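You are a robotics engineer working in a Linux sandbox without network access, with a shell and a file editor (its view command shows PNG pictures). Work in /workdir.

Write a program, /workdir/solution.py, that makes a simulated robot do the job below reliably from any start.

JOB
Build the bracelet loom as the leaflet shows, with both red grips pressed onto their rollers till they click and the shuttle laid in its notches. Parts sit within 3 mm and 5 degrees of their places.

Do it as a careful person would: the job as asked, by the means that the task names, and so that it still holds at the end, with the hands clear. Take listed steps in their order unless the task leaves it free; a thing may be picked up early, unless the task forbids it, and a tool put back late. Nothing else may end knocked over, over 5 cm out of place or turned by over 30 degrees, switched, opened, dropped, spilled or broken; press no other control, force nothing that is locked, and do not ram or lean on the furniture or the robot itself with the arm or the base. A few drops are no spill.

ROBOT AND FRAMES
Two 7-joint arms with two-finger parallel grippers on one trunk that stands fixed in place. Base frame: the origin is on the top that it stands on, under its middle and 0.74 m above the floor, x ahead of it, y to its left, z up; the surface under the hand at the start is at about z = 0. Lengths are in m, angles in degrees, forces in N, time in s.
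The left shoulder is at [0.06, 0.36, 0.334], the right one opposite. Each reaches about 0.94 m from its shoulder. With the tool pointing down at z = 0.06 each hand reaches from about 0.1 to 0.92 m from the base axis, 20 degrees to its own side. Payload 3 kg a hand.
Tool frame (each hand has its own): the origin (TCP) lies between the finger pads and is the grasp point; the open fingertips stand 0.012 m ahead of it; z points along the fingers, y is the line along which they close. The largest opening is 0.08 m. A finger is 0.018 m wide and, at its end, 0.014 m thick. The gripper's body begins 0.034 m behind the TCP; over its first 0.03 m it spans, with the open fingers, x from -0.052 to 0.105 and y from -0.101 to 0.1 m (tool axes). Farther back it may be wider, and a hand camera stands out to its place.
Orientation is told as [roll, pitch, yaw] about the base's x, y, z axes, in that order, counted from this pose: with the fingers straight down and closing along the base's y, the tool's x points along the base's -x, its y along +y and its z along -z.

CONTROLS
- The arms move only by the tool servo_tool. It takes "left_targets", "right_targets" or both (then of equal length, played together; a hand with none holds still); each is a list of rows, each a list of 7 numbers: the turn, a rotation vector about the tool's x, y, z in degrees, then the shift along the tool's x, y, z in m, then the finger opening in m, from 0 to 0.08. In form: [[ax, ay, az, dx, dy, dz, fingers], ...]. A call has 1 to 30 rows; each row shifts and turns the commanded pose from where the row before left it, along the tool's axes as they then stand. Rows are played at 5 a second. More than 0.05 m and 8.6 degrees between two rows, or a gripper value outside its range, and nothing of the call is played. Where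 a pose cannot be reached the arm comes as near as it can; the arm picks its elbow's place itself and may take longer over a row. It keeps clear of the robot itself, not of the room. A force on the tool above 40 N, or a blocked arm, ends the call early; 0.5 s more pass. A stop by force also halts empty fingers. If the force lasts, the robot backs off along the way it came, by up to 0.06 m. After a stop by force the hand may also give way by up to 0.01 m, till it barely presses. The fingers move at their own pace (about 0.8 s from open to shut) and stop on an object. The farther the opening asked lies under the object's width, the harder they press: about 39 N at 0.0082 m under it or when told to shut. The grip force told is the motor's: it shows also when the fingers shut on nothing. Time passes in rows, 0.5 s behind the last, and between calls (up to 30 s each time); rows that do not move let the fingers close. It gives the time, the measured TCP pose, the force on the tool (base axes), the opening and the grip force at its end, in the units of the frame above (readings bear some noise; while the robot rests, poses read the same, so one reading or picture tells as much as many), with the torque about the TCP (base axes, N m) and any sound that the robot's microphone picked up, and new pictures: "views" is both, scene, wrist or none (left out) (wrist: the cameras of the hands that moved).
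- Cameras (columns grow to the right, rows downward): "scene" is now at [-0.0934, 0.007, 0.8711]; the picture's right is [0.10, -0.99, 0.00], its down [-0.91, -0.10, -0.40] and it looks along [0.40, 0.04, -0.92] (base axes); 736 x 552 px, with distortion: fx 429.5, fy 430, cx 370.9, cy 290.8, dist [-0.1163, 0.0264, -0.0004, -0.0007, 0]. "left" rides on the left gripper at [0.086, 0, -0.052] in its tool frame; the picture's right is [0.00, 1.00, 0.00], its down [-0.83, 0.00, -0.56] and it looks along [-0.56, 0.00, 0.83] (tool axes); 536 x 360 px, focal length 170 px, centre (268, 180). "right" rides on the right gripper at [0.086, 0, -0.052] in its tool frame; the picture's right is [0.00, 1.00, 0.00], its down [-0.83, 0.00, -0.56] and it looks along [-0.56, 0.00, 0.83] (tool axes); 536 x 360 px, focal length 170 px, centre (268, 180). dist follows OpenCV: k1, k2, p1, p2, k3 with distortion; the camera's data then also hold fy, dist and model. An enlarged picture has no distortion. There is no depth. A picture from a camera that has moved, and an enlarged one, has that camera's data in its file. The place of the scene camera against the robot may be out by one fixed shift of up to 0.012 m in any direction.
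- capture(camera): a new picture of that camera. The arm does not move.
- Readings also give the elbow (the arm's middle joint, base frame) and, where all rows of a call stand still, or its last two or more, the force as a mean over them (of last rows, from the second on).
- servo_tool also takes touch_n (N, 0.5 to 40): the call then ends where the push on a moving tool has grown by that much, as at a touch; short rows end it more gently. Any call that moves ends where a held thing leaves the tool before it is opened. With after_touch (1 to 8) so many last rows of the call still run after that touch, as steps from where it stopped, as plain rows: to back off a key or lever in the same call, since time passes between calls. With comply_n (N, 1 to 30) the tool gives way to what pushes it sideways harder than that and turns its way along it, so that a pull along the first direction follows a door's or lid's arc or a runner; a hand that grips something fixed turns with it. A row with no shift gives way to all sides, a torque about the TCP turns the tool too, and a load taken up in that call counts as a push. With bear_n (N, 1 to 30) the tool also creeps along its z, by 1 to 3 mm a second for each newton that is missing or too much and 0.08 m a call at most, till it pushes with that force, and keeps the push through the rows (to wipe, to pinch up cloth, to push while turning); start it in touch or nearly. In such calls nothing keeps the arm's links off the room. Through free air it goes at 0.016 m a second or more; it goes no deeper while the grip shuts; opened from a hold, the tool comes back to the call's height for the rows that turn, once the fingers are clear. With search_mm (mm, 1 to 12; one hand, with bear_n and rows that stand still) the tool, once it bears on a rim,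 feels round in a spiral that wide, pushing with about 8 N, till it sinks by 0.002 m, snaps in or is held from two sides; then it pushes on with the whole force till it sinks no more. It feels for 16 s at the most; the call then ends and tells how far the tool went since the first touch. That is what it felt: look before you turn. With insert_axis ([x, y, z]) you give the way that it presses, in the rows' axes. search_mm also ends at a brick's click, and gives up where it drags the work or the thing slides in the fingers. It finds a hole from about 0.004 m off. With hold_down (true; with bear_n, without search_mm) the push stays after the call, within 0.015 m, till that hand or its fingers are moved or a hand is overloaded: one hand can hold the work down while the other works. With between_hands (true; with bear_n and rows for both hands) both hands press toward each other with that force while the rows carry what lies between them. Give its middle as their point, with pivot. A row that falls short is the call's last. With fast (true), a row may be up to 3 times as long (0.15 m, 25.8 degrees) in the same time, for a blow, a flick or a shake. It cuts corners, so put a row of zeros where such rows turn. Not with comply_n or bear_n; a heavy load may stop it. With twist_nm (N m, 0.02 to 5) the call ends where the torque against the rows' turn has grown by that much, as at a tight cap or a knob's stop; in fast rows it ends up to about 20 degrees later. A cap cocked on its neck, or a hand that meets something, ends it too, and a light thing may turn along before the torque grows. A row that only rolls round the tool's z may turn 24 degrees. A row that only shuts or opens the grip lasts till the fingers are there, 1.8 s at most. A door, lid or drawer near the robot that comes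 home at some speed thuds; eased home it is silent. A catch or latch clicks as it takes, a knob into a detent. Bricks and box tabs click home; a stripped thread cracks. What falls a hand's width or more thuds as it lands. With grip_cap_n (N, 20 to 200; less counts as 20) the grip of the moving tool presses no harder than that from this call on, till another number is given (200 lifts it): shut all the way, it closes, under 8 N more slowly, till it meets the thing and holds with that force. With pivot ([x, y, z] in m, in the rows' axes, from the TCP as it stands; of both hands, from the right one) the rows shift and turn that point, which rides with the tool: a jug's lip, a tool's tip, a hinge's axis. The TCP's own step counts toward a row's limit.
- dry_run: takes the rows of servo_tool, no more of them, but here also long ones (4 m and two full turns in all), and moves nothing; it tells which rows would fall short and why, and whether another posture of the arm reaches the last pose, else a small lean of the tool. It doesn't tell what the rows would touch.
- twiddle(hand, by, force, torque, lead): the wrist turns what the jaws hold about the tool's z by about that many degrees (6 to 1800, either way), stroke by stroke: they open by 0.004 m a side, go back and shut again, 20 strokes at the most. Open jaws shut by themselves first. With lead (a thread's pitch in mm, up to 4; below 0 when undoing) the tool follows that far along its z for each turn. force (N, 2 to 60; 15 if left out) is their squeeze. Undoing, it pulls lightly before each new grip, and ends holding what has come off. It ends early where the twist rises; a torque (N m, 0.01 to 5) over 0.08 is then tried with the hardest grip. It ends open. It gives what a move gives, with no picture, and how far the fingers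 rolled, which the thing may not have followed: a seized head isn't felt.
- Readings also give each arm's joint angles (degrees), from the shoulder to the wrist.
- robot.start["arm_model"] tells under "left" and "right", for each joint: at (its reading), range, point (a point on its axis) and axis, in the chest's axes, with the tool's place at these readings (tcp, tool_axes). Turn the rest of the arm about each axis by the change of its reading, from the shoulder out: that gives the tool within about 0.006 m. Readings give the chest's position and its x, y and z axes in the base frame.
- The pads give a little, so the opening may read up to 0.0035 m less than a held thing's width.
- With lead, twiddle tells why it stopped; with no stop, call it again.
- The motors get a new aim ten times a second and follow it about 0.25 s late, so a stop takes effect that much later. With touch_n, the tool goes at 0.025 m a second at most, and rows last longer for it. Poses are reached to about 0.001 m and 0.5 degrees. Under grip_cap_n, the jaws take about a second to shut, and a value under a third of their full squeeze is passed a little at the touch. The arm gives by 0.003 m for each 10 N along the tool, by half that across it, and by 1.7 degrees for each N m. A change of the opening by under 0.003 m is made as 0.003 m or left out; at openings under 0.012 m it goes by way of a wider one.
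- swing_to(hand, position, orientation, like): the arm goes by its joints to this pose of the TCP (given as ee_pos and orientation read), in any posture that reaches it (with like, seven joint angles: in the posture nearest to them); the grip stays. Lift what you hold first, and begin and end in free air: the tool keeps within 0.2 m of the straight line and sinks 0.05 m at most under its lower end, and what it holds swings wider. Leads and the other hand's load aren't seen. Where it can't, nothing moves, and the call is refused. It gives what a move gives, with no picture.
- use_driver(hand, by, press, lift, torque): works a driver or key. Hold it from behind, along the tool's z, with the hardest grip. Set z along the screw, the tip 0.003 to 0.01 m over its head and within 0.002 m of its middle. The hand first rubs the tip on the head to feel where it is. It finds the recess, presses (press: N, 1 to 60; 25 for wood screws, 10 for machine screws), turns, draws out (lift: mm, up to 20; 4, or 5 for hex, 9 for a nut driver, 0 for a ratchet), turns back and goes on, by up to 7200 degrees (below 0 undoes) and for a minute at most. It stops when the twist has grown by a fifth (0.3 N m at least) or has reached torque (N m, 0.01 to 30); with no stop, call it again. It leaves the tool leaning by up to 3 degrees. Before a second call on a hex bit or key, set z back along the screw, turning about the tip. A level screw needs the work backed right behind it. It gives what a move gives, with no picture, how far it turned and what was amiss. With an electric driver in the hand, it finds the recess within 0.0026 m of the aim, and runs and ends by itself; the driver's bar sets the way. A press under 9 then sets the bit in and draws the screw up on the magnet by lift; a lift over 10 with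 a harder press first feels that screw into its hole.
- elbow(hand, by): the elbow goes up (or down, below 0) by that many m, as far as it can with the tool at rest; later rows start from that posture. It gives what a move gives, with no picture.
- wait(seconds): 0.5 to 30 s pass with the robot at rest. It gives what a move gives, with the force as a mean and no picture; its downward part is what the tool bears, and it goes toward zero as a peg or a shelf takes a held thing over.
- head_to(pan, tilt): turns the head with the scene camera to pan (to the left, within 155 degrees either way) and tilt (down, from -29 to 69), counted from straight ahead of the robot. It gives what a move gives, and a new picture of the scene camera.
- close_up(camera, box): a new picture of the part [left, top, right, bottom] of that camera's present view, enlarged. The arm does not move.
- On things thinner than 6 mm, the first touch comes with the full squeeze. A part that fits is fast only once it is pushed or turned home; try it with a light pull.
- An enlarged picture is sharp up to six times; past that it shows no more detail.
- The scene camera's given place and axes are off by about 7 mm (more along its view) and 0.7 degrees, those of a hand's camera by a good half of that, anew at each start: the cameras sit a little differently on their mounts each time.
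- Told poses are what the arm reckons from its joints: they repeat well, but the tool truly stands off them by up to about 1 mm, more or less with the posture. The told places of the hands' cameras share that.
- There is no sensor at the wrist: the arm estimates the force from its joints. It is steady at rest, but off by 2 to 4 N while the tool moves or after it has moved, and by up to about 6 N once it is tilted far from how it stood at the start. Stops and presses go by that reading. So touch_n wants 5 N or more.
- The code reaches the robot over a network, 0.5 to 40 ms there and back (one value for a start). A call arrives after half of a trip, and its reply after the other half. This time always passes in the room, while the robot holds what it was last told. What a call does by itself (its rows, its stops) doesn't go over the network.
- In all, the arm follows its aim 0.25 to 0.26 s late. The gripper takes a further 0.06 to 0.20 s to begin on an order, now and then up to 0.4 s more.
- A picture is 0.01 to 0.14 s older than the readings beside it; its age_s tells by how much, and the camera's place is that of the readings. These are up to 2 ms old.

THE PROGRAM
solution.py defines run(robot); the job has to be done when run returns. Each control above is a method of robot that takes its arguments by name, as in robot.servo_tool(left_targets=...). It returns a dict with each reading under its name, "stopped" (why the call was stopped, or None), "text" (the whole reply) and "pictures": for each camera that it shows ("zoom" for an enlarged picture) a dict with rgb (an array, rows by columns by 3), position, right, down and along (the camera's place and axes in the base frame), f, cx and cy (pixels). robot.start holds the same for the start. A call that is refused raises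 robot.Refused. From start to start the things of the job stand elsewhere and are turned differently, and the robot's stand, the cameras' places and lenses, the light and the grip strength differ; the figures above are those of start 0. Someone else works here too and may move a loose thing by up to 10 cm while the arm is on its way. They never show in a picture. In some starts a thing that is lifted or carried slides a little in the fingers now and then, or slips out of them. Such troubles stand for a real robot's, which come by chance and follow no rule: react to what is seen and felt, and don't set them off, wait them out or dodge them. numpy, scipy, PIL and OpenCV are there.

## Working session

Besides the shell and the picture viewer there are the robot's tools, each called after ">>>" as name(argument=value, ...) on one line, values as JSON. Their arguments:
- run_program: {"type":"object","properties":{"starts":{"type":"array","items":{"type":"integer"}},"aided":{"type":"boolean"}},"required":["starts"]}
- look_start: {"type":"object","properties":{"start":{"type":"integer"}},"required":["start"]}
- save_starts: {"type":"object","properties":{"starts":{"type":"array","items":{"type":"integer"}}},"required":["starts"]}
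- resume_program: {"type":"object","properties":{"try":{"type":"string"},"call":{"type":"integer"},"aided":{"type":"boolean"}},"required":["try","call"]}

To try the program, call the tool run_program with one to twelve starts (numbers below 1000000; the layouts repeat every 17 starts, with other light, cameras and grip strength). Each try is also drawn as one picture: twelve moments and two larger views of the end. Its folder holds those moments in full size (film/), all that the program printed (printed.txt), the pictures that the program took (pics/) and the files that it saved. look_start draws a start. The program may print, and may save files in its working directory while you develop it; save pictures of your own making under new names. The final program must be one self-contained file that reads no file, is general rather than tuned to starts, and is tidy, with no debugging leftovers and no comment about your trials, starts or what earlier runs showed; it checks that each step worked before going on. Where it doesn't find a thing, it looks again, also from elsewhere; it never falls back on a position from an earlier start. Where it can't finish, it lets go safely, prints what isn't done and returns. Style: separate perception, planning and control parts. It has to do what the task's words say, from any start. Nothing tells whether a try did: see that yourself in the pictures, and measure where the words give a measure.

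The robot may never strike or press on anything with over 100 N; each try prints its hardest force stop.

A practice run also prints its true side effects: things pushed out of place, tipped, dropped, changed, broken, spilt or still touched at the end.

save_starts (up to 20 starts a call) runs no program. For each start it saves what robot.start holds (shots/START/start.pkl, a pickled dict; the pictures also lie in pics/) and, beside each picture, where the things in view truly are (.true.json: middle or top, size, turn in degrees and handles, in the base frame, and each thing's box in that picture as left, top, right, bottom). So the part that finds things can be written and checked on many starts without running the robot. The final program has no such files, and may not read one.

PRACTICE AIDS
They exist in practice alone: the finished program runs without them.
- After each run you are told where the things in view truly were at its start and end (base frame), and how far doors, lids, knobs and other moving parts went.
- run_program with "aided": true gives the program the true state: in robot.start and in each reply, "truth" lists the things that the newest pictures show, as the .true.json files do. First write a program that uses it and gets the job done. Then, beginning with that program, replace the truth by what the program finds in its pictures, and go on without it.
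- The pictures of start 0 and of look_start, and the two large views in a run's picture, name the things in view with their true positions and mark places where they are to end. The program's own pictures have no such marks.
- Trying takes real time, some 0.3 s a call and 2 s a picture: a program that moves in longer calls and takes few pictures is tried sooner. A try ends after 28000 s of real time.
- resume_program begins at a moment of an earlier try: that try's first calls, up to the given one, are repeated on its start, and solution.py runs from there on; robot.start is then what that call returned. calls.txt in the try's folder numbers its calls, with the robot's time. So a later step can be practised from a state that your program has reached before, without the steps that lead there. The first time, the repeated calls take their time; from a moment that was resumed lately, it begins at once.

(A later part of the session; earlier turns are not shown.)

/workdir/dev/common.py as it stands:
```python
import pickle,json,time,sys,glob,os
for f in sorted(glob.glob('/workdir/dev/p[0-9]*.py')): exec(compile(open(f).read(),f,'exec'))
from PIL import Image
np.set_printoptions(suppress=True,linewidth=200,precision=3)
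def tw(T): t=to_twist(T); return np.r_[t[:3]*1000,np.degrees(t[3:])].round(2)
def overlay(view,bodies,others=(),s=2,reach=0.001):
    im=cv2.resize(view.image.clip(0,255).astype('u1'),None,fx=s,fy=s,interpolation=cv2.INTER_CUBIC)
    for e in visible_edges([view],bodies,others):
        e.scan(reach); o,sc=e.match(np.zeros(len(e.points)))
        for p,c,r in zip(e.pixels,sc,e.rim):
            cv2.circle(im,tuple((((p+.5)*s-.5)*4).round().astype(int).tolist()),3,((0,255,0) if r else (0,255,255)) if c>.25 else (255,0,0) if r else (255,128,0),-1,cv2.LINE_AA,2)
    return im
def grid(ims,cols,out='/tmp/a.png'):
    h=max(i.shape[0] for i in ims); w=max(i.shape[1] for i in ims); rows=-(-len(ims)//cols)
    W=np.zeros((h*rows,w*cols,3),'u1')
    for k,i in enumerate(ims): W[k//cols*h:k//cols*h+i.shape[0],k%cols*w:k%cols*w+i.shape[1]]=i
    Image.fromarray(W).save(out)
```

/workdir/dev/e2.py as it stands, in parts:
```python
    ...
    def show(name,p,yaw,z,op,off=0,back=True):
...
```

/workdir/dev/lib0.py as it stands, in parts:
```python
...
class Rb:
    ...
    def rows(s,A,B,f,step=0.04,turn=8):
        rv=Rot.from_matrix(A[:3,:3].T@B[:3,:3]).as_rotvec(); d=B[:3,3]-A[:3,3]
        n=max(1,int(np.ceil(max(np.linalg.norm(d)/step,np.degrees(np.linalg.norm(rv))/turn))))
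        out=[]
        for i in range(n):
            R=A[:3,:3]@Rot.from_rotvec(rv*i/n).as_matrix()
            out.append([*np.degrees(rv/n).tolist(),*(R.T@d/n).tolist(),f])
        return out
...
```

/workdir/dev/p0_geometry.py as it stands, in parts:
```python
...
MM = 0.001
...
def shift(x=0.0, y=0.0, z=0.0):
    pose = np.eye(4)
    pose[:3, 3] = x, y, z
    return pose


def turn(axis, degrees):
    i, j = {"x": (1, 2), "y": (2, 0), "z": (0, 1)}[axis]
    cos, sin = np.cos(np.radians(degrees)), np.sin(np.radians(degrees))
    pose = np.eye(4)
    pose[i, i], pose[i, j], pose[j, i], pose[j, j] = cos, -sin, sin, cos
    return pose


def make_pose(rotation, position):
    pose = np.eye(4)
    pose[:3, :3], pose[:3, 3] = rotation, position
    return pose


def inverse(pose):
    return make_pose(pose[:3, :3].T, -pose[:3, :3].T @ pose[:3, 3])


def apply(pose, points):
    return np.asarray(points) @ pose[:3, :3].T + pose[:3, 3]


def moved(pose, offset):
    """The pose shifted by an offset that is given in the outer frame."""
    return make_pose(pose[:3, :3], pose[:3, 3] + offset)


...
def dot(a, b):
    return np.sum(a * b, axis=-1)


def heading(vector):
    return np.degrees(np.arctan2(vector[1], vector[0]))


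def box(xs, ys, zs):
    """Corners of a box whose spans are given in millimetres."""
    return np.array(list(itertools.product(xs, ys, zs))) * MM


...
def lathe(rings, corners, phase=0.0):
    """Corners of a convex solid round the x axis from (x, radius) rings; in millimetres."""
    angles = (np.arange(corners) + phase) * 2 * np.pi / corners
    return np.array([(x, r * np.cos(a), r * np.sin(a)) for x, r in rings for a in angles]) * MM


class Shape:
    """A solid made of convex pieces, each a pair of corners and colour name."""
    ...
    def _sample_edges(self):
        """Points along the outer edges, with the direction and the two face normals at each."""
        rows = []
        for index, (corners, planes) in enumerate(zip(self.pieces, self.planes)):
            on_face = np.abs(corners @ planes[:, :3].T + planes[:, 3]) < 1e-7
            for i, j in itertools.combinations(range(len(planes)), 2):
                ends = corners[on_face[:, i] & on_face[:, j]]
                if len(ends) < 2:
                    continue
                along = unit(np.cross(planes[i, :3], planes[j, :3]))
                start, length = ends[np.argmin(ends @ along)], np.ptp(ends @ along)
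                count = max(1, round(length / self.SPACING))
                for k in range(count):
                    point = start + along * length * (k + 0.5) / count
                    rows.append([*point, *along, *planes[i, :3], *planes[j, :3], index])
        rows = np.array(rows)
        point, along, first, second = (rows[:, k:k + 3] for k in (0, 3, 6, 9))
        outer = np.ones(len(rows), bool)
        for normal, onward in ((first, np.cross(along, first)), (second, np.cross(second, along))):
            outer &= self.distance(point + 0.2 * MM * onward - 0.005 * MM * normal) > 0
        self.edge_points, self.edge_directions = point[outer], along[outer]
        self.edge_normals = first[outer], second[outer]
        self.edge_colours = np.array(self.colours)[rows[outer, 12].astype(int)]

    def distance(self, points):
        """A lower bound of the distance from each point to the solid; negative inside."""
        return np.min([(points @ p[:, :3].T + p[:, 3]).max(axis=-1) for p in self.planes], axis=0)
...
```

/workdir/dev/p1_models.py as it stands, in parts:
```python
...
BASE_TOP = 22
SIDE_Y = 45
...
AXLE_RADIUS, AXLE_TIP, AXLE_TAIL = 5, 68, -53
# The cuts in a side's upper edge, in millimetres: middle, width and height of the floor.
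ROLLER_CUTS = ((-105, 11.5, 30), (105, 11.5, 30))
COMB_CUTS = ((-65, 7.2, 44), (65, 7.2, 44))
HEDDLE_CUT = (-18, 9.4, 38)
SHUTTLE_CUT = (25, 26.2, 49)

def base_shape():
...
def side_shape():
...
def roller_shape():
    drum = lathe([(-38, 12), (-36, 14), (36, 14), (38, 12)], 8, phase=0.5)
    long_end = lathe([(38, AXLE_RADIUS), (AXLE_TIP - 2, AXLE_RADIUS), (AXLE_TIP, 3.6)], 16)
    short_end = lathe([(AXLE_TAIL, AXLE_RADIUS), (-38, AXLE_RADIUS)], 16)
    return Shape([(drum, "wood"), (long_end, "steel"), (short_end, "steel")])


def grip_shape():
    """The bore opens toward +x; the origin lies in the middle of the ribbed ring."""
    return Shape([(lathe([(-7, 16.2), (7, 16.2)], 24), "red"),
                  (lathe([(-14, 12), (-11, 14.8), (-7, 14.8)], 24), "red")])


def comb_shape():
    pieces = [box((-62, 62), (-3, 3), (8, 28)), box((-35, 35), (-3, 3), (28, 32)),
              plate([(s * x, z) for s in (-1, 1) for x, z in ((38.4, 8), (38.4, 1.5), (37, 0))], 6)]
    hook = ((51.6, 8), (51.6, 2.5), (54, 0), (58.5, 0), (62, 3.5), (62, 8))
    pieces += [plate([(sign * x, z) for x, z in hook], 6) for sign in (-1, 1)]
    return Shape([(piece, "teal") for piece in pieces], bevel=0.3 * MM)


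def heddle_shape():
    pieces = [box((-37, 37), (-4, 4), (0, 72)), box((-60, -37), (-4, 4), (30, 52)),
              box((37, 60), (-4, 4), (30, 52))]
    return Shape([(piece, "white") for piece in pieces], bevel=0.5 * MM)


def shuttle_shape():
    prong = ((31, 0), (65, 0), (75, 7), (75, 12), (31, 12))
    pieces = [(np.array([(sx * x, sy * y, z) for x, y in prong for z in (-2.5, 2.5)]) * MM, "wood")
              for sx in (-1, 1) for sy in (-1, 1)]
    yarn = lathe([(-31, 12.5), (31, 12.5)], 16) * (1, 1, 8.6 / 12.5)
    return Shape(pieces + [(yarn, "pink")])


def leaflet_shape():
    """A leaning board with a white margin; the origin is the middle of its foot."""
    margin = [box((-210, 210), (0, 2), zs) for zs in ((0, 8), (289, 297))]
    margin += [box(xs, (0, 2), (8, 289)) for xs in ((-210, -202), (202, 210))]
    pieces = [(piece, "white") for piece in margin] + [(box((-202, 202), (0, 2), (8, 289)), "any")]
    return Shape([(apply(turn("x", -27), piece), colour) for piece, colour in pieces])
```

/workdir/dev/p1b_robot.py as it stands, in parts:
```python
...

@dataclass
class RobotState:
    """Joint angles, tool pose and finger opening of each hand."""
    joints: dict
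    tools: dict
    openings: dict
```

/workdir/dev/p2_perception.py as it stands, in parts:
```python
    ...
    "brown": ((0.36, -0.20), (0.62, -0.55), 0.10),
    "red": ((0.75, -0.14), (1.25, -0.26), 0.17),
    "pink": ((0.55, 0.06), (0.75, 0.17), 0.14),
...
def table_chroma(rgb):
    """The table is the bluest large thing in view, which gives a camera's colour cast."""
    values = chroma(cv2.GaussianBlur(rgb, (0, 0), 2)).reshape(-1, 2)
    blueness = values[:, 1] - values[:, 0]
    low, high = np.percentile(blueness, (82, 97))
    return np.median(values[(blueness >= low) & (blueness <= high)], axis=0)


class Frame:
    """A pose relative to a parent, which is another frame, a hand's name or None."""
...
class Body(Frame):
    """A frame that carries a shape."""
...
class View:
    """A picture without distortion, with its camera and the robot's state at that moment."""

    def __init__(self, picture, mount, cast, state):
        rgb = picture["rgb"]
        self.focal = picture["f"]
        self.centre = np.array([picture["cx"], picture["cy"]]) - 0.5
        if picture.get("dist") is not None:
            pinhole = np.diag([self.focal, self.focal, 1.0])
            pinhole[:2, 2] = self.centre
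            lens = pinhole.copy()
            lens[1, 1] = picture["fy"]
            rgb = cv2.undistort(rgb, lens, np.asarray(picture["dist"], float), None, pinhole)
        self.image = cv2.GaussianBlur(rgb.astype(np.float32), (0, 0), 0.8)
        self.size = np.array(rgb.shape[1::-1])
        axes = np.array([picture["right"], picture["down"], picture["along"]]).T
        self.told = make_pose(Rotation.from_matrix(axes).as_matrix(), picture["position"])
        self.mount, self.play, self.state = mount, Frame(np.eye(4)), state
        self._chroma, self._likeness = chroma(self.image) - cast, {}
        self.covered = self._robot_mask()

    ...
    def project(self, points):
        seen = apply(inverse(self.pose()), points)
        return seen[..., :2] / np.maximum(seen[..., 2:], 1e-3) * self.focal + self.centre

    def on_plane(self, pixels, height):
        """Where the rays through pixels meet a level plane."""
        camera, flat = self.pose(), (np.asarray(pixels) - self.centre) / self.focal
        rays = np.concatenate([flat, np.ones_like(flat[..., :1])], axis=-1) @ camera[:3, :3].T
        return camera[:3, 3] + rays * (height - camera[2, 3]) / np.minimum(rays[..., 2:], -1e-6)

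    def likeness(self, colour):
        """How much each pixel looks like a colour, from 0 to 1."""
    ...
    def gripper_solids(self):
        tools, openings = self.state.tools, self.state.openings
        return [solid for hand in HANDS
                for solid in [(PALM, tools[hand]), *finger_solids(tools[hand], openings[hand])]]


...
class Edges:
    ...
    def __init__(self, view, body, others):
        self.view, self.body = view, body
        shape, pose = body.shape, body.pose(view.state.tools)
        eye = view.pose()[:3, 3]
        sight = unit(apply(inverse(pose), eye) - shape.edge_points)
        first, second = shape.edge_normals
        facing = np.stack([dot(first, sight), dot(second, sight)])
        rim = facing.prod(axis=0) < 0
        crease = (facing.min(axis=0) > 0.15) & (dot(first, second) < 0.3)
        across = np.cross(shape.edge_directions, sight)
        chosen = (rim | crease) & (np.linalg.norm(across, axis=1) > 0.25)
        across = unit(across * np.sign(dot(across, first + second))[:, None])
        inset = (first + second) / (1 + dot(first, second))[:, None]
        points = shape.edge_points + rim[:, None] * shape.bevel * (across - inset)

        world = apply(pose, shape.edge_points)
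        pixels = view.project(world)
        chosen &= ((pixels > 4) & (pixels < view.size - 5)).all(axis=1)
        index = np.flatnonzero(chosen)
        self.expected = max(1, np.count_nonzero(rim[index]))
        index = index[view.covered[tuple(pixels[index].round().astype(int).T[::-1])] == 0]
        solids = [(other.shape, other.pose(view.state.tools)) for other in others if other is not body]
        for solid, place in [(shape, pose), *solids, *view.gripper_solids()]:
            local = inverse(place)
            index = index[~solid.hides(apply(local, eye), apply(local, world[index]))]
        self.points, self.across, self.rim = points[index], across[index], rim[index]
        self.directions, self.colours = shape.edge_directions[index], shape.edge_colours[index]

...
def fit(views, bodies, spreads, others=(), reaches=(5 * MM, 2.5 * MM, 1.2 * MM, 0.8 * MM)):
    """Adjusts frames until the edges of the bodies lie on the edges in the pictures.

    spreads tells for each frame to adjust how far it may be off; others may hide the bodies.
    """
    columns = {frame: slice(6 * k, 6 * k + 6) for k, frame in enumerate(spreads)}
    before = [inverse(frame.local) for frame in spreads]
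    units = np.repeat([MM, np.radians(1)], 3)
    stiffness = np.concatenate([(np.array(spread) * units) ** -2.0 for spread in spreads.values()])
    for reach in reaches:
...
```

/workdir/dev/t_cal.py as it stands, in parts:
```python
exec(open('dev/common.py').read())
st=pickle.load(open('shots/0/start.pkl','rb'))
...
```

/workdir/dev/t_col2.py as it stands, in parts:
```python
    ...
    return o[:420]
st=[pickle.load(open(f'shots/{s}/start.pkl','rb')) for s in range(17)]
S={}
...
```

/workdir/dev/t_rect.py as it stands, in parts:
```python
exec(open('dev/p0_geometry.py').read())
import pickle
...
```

```bash
cd /workdir && python3 - <<'E'
import re
s=open('dev/p1_models.py').read()
s=s.replace("((-105, 11.5, 30), (105, 11.5, 30))","((-105, 11, 30), (105, 11, 30))").replace("((-65, 7.2, 44), (65, 7.2, 44))","((-65, 7, 44), (65, 7, 44))").replace("(-18, 9.4, 38)","(-18, 9, 38)").replace("(25, 26.2, 49)","(25, 25.5, 49)")
s=s.replace("hook = ((51.6, 8), (51.6, 2.5), (54, 0),","hook = ((51.6, 8), (51.6, 3), (54.5, 0),")
s=s.replace('''    return Shape([(lathe([(-7, 16.2), (7, 16.2)], 24), "red"),
                  (lathe([(-14, 12), (-11, 14.8), (-7, 14.8)], 24), "red")])
''','''    core = lathe([(-14, 12), (-11, 15), (7, 15)], 24)
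    rib = np.vstack([box((-7, 7), (-3.4, 3.4), (14.5,)), box((-7, 7), (-0.8, 0.8), (16.7,))])
    ribs = [apply(turn("x", angle), rib) for angle in range(0, 360, 30)]
    return Shape([(piece, "red") for piece in [core, *ribs]])
''')
s+='''

@dataclass
class Pinch:
    """A way to hold a part: the tool's pose on it, the width there and how much it is disliked."""
    pose: np.ndarray
    width: float
    cost: float


def pinches(xs, zs, width, roll=0, y=0):
    """Pinches on a grid in millimetres; the first x and the first z are the best."""
    return [Pinch(shift(x * MM, y * MM, z * MM) @ turn("x", roll), width * MM,
                  abs(x) / 25 + abs(z - zs[0]) / 8) for x in xs for z in zs]


def edge_pinches(xs, z, width, thickness):
    """Pinches from edge to edge, for a plate that lies on either face."""
    return [pinch for sign in (-1, 1)
            for pinch in pinches(xs, (z,), width, roll=90, y=sign * (15 - thickness / 2))]


@dataclass(eq=False)
class Kind:
    """A kind of part, with the turns that leave it alike, its ways to lie and to be held."""
    name: str
    shape: Shape
    colour: str
    twins: list
    lies: list
    pinches: list = field(default_factory=list)
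    rest: Shape = None


def turns(axis, count):
    return [turn(axis, 360 * k / count) for k in range(count)]


def lying(height, axis="x", degrees=0):
    return shift(z=height * MM) @ turn(axis, degrees)


LEAFLET = Kind("leaflet", leaflet_shape(), "white", turns("z", 1), [lying(0)])
BASE = Kind("base", base_shape(), "brown", turns("z", 2), [lying(0)])
SIDE = Kind("side", side_shape(), "wood", turns("z", 1),
            [lying(18), lying(6, "x", 90), lying(6, "x", -90)],
            pinches((0, -42, 49), (36, 46), 12) + edge_pinches((0, -42, 49), 28, 56, 12),
            rest=Shape([(box((-107, 107), (-23, 23), (-18, -12)), "any"),
                        (box((-107, 107), (-13, 13), (-12, 10)), "any")]))
ROLLER = Kind("roller", roller_shape(), "wood", turns("x", 8), [lying(13)],
              pinches((0, -15, 15), (2.5,), 26))
GRIP = Kind("grip", grip_shape(), "red", turns("x", 12),
            [lying(7, "y", 90), lying(14, "y", -90), lying(16.4)],
            pinches((-8.5, -3, 2), (0,), 33))
COMB = Kind("comb", comb_shape(), "teal", turns("z", 2), [lying(6), lying(3, "x", 90)],
            pinches((0, -24, 24), (28, 33, 37), 6) + edge_pinches((0, -24, 24), 16, 32, 6),
            rest=Shape([(box((-35, 35), (-25, 25), (-6, 0)), "any"),
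                        (box((-35, 35), (-9, 9), (0, 12)), "any")]))
HEDDLE = Kind("heddle", heddle_shape(), "white", turns("z", 2), [lying(6), lying(4, "x", 90)],
              pinches((0, -24, 24), (66,), 8) + edge_pinches((-50, 50), 41, 22, 8), rest=COMB.rest)
SHUTTLE = Kind("shuttle", shuttle_shape(), "pink",
               [a @ b for a in turns("z", 2) for b in turns("x", 2)], [lying(8.6)],
               pinches((0, -15, 15), (7, 10), 25))


def seat(cut, height):
    """A place across the loom, over a cut's floor; x points to the loom's front, which is -y."""
    x, _, floor = cut
    return shift(x * MM, 0, (BASE_TOP + floor + height) * MM) @ turn("z", -90)


SIDE_SEATS = [shift(0, sign * SIDE_Y * MM, BASE_TOP * MM) for sign in (1, -1)]
ROLLER_SEATS = [seat(cut, AXLE_RADIUS) for cut in ROLLER_CUTS]
GRIP_ON_ROLLER = shift(x=60 * MM) @ turn("z", 180)
COMB_SEATS = [seat(cut, -8) for cut in COMB_CUTS]
HEDDLE_SEAT = seat(HEDDLE_CUT, -30)
SHUTTLE_SEAT = seat(SHUTTLE_CUT, 2.5)
'''
open('dev/p1_models.py','w').write(s)

s=open('dev/p0_geometry.py').read()
s=s.replace('''        self.edge_colours = np.array(self.colours)[rows[outer, 12].astype(int)]
''','''        self.edge_colours = np.array(self.colours)[rows[outer, 12].astype(int)]
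        probes = np.vstack([self.corners, self.edge_points])
        self.probes = probes[np.unique((probes / (4 * MM)).round(), axis=0, return_index=True)[1]]
''')
open('dev/p0_geometry.py','w').write(s)

s=open('dev/p2_perception.py').read()
s=s.replace('"red": ((0.75, -0.14), (1.25, -0.26), 0.17)','"red": ((0.62, -0.12), (1.25, -0.26), 0.15)')
s=s.replace("        rim = facing.prod(axis=0) < 0\n","""        # A flat face that is seen at a grazing angle mirrors the room and has no colour of its own.
        rim = (facing - np.where(dot(first, second) < 0.3, 0.1, 0)).prod(axis=0) < 0
""")
s=s.replace('''    def __init__(self, picture, mount, cast, state):''','''    def __init__(self, picture, camera, mount, cast, state):''')
s=s.replace('''        axes = np.array([picture["right"], picture["down"], picture["along"]]).T
        self.told = make_pose(Rotation.from_matrix(axes).as_matrix(), picture["position"])
''','''        if camera in HANDS:
            self.told = state.tools[camera] @ HAND_CAMERA
        else:
            axes = np.array([picture["right"], picture["down"], picture["along"]]).T
            self.told = make_pose(Rotation.from_matrix(axes).as_matrix(), picture["position"])
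''')
s+='''

WORK_AREA = np.array([(0.0, -0.75), (0.66, 0.7)])


def silhouette(view, shape, pose, colour=None, corner=(0, 0), size=None):
    """Mask of a shape, or of its pieces of one colour, in a window of the picture."""
    mask = np.zeros((view.size if size is None else size)[::-1], np.uint8)
    for corners, piece_colour in zip(shape.pieces, shape.colours):
        if colour in (None, piece_colour):
            outline = (view.outline(apply(pose, corners)) - corner) * 16
            cv2.fillConvexPoly(mask, outline.round().astype(np.int32), 1, shift=4)
    return mask


class ColourSearch:
    """Looks for a kind of part anywhere on the table by the patch of colour that it would show."""

    RING = 3

    def __init__(self, view, kind, known):
        self.view, self.kind = view, kind
        self.unseen = view.covered > 0
        solids = [(body.shape, body.pose(view.state.tools)) for body in known]
        for shape, pose in solids + view.gripper_solids():
            if apply(inverse(view.pose()) @ pose, shape.corners)[:, 2].min() > 0.01:
                self.unseen |= silhouette(view, shape, pose) > 0
        self.likeness = np.where(self.unseen, np.float32(0.2), view.likeness(kind.colour))

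    def _scores(self, pose, slack):
        """How well the patch fits for each shift of up to slack pixels; 1 is perfect."""
        pixels = self.view.project(apply(pose, self.kind.shape.corners))
        corner = np.floor(pixels.min(axis=0)).astype(int) - self.RING - 2
        size = np.ceil(pixels.max(axis=0)).astype(int) + self.RING + 3 - corner
        if (size > 2 * self.view.size).any():
            return np.zeros((2 * slack + 1, 2 * slack + 1), np.float32)
        patch = silhouette(self.view, self.kind.shape, pose, self.kind.colour, corner, size)
        whole = silhouette(self.view, self.kind.shape, pose, None, corner, size)
        ring = cv2.dilate(whole, None, iterations=self.RING + 1) - cv2.dilate(whole, None)
        inner = patch * cv2.blur(np.float32(patch), (3, 3)) ** 3
        kernel = np.float32(inner / max(inner.sum(), 1) - 0.7 * ring / max(ring.sum(), 1))
        window = cv2.warpAffine(self.likeness, np.c_[np.eye(2), slack - corner].astype(float),
                                tuple((size + 2 * slack).tolist()), flags=cv2.INTER_NEAREST,
                                borderValue=0.2)
        return cv2.matchTemplate(window, kernel, cv2.TM_CCORR)

    def _slide(self, pose, slack):
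        """The best score near a pose, and the pose shifted there."""
        _, score, _, place = cv2.minMaxLoc(self._scores(pose, slack))
        middle = apply(pose, (self.kind.shape.low + self.kind.shape.high) / 2)
        there = self.view.on_plane(self.view.project(middle) + place - slack, middle[2])
        return score, moved(pose, there - middle)

    def is_gone(self, pose):
        """True if the place is in plain view and does not show the part."""
        patch = silhouette(self.view, self.kind.shape, pose, self.kind.colour) > 0
        return patch.any() and self.unseen[patch].mean() < 0.25 and self._slide(pose, 2)[0] < 0.3

    def _blobs(self):
        """Middle pixel and half size of each patch of the colour that lies in the work area."""
        _, _, stats, _ = cv2.connectedComponentsWithStats(np.uint8(self.likeness > 0.5))
        for left, top, width, height, area in stats[1:]:
            pixel = np.array([left + width / 2, top + height / 2])
            place = self.view.on_plane(pixel, 0.02)
            scale = self.view.focal / np.linalg.norm(place - self.view.pose()[:3, 3])
            inside = (WORK_AREA[0] < place[:2]).all() and (place[:2] < WORK_AREA[1]).all()
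            if inside and area > max(12, (0.25 * self.kind.shape.radius * scale) ** 2):
                yield pixel, min(60, max(width, height) // 2 + 2)

    def best_turn(self, pixel, slack, lie, yaws=range(0, 360, 10)):
        """Score and pose of the best match near a pixel, for one way to lie."""
        centre = (self.kind.shape.low + self.kind.shape.high) / 2
        middle = apply(lie, centre)

        def placed(place, yaw):
            return shift(*place[:2]) @ turn("z", yaw) @ shift(*-middle[:2]) @ lie

        place = self.view.on_plane(pixel, middle[2])
        for narrower in (3, 1, 0):
            trials = [(*self._slide(placed(place, yaw), slack), yaw) for yaw in yaws]
            score, pose, yaw = max(trials, key=lambda trial: trial[0])
            place, yaws, slack = apply(pose, centre), yaw + narrower * np.arange(-2, 3), 4
        return score, pose

    def candidates(self, least=0.33):
        """Scores and poses of what may be the part, the likeliest first."""
        found = [self.best_turn(pixel, slack, lie)
                 for pixel, slack in self._blobs() for lie in self.kind.lies]
        return sorted((hit for hit in found if hit[0] > least), key=lambda hit: -hit[0])
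'''
open('dev/p2_perception.py','w').write(s)
E
cat >> dev/common.py <<'E'
def state_of(st):
    return RobotState({h:np.array(st[h+'_joint angles']) for h in HANDS},{h:make_pose(Rotation.from_euler('xyz',st[h+'_orientation'],degrees=True).as_matrix(),st[h+'_ee_pos'])@FINGERS_DOWN for h in HANDS},{h:st[h+'_finger_gap'] for h in HANDS})
def truth_of(s):
    T={}
    for c in ['scene','left','right']:
        for t in json.load(open(f'/workdir/shots/{s}/pics/000_{c}.true.json'))['things']: T[(t['name'],tuple(t['centre']))]=t
    return list(T.values())
E
cat > dev/t_search.py <<'E'
exec(open('dev/common.py').read())
ims=[]
for s in range(17):
    st=pickle.load(open(f'shots/{s}/start.pkl','rb')); p=st['pictures']['scene']; t0=time.time()
    v=View(p,'scene',Frame(np.eye(4)),table_chroma(p['rgb']),state_of(st)); tr=truth_of(s)
    sc,T=ColourSearch(v,LEAFLET,[]).best_turn(v.project(np.array([.58,0,.13])),130,LEAFLET.lies[0],range(-102,-77,4))
    known=[Body(LEAFLET.shape,T)]; out=[]
    t=[t for t in tr if t['name']=='leaflet'][0]
    out.append(f"leaf {sc:.2f} {((apply(T,[0,.0965,0])-t['centre'])[:2]*1000).round()} {heading(T[:3,0])-t['yaw']:.0f}")
    for k in (BASE,SHUTTLE,SIDE,SIDE,ROLLER,ROLLER,GRIP,GRIP,COMB,COMB,HEDDLE):
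        c=ColourSearch(v,k,known).candidates()
        if not c: out.append(k.name+' NONE'); continue
        sc,T=c[0]; known.append(Body(k.shape,T)); m=apply(T,(k.shape.low+k.shape.high)/2)
        e=min(np.linalg.norm(m-t['centre']) for t in tr if t['name'].split()[-1]==k.name)
        lie=[np.allclose(l[2],T[2]) for l in k.lies].index(True)
        out.append(f"{k.name[:4]}{lie or ''} {sc:.2f} {e*1000:.0f}{'!!' if e>.03 else ''}")
    print(s,f'{time.time()-t0:.1f}s',' | '.join(out))
    if s in(3,12):
        im=v.image.clip(0,255).astype('u1'); im[v.covered>0]//=2; im=cv2.resize(im,None,fx=1.3,fy=1.3)
        for b in known:
            for c in b.shape.pieces: cv2.polylines(im,[(v.outline(apply(b.local,c))*1.3).round().astype('i4')],True,(255,255,0))
        ims.append(im)
grid(ims,2)
E
python3 dev/t_search.py
```

```text
0 2.9s leaf 0.54 [-9. -9.] -1 | base 0.94 12 | shut 0.94 13 | side 0.84 13 | side 0.79 12 | roll 0.83 14 | roll 0.81 15 | grip2 0.94 15 | grip2 0.93 15 | comb 0.86 15 | comb 0.85 14 | hedd 0.94 16
1 2.5s leaf 0.56 [-11.  -5.] 0 | base 0.91 14 | shut 0.89 16 | side 0.84 17 | side 0.78 18 | roll 0.79 2 | roll 0.73 16 | grip2 0.90 17 | grip2 0.89 23 | comb 0.84 15 | comb 0.77 16 | hedd 0.94 16
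2 2.8s leaf 0.62 [ -5. -10.] 0 | base 0.97 12 | shut 0.88 9 | side 0.89 9 | side 0.86 13 | roll 0.91 15 | roll 0.88 17 | grip2 0.97 15 | grip2 0.95 17 | comb 0.87 14 | comb 0.83 14 | hedd 0.97 12
3 2.6s leaf 0.55 [ 9. 15.] -1 | base 0.96 16 | shut 0.89 19 | side 0.89 26 | side 0.86 24 | roll 0.87 20 | roll 0.84 13 | grip2 0.95 14 | grip2 0.94 16 | comb 0.87 12 | comb 0.81 14 | hedd 0.96 12
4 2.8s leaf 0.54 [21. -2.] -1 | base 0.99 7 | shut 0.91 8 | side 0.87 16 | side 0.85 18 | roll 0.85 15 | roll 0.70 15 | grip2 0.97 8 | grip2 0.95 10 | comb 0.82 15 | comb 0.82 15 | hedd 0.97 16
5 3.8s leaf 0.48 [ 359. -224.] 0 | base 0.94 14 | shut 0.90 16 | side 0.86 16 | side 0.83 15 | roll 0.84 15 | roll 0.81 14 | grip2 0.95 12 | grip2 0.95 14 | comb 0.85 13 | comb 0.85 13 | hedd 0.93 16
6 2.7s leaf 0.58 [ 5. -2.] -2 | base 0.97 3 | shut 0.91 6 | side 0.86 8 | side 0.82 6 | roll 0.84 10 | roll 0.82 7 | grip2 0.95 11 | grip2 0.93 9 | comb 0.87 4 | comb 0.81 3 | hedd 0.94 5
7 3.0s leaf 0.58 [20.  9.] 0 | base 0.95 14 | shut 0.89 15 | side 0.86 18 | side 0.81 20 | roll 0.85 13 | roll 0.84 15 | grip2 0.95 11 | grip2 0.95 17 | comb 0.85 15 | comb 0.81 16 | hedd 0.94 16
8 2.5s leaf 0.62 [ 21. -13.] 0 | base 0.98 18 | shut 0.92 14 | side 0.86 16 | side 0.82 17 | roll 0.86 27 | roll 0.35 33!! | grip2 0.95 27 | grip2 0.95 20 | comb 0.85 24 | comb 0.80 26 | hedd 0.93 27
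9 3.2s leaf 0.65 [ 5. 13.] 0 | base 0.95 12 | shut 0.91 14 | side 0.84 13 | side 0.86 13 | roll 0.84 15 | roll 0.83 15 | grip2 0.96 16 | grip2 0.92 23 | comb 0.83 12 | comb 0.77 14 | hedd 0.97 13
10 3.0s leaf 0.63 [ 10. -13.] -1 | base 0.97 12 | shut 0.88 9 | side 0.85 10 | side 0.83 11 | roll 0.88 17 | roll 0.74 28 | grip2 0.95 16 | grip2 0.93 18 | comb 0.83 16 | comb 0.80 17 | hedd 0.93 20
11 2.8s leaf 0.59 [5. 3.] 0 | base 0.93 0 | shut 0.86 2 | side 0.84 4 | side 0.82 2 | roll 0.86 1 | roll 0.83 2 | grip2 0.94 6 | grip2 0.92 6 | comb 0.83 2 | comb 0.73 2 | hedd 0.95 2
12 3.7s leaf 0.53 [ 290. -180.] -17 | base 0.96 14 | shut 0.86 13 | side 0.86 12 | side 0.82 12 | roll 0.83 35!! | roll 0.81 21 | grip2 0.93 14 | grip2 0.92 12 | comb 0.76 21 | comb NONE | hedd 0.95 20
13 2.5s leaf 0.61 [39. 15.] 0 | base 0.97 31!! | shut 0.90 28 | side 0.86 31!! | side 0.79 40!! | roll 0.83 46!! | roll 0.81 41!! | grip2 0.94 26 | grip NONE | comb 0.85 23 | comb 0.81 31!! | hedd 0.93 33!!
14 3.0s leaf 0.57 [25. -1.] 0 | base 0.97 18 | shut 0.94 15 | side 0.82 19 | side 0.59 19 | roll 0.88 26 | roll 0.87 20 | grip2 0.97 17 | grip2 0.97 17 | comb 0.90 20 | comb 0.86 20 | hedd 0.97 20
15 2.7s leaf 0.57 [10. -4.] 1 | base 0.98 8 | shut 0.91 3 | side 0.87 3 | side 0.83 3 | roll 0.86 28 | roll 0.84 13 | grip2 0.97 9 | grip2 0.96 10 | comb 0.85 11 | comb 0.83 10 | hedd 0.93 11
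16 2.8s leaf 0.59 [19. 17.] -1 | base 0.96 21 | shut 0.88 23 | side 0.83 24 | side 0.79 27 | roll 0.88 15 | roll 0.85 16 | grip2 0.95 18 | grip2 0.95 16 | comb 0.84 19 | comb 0.85 18 | hedd 0.94 18
```

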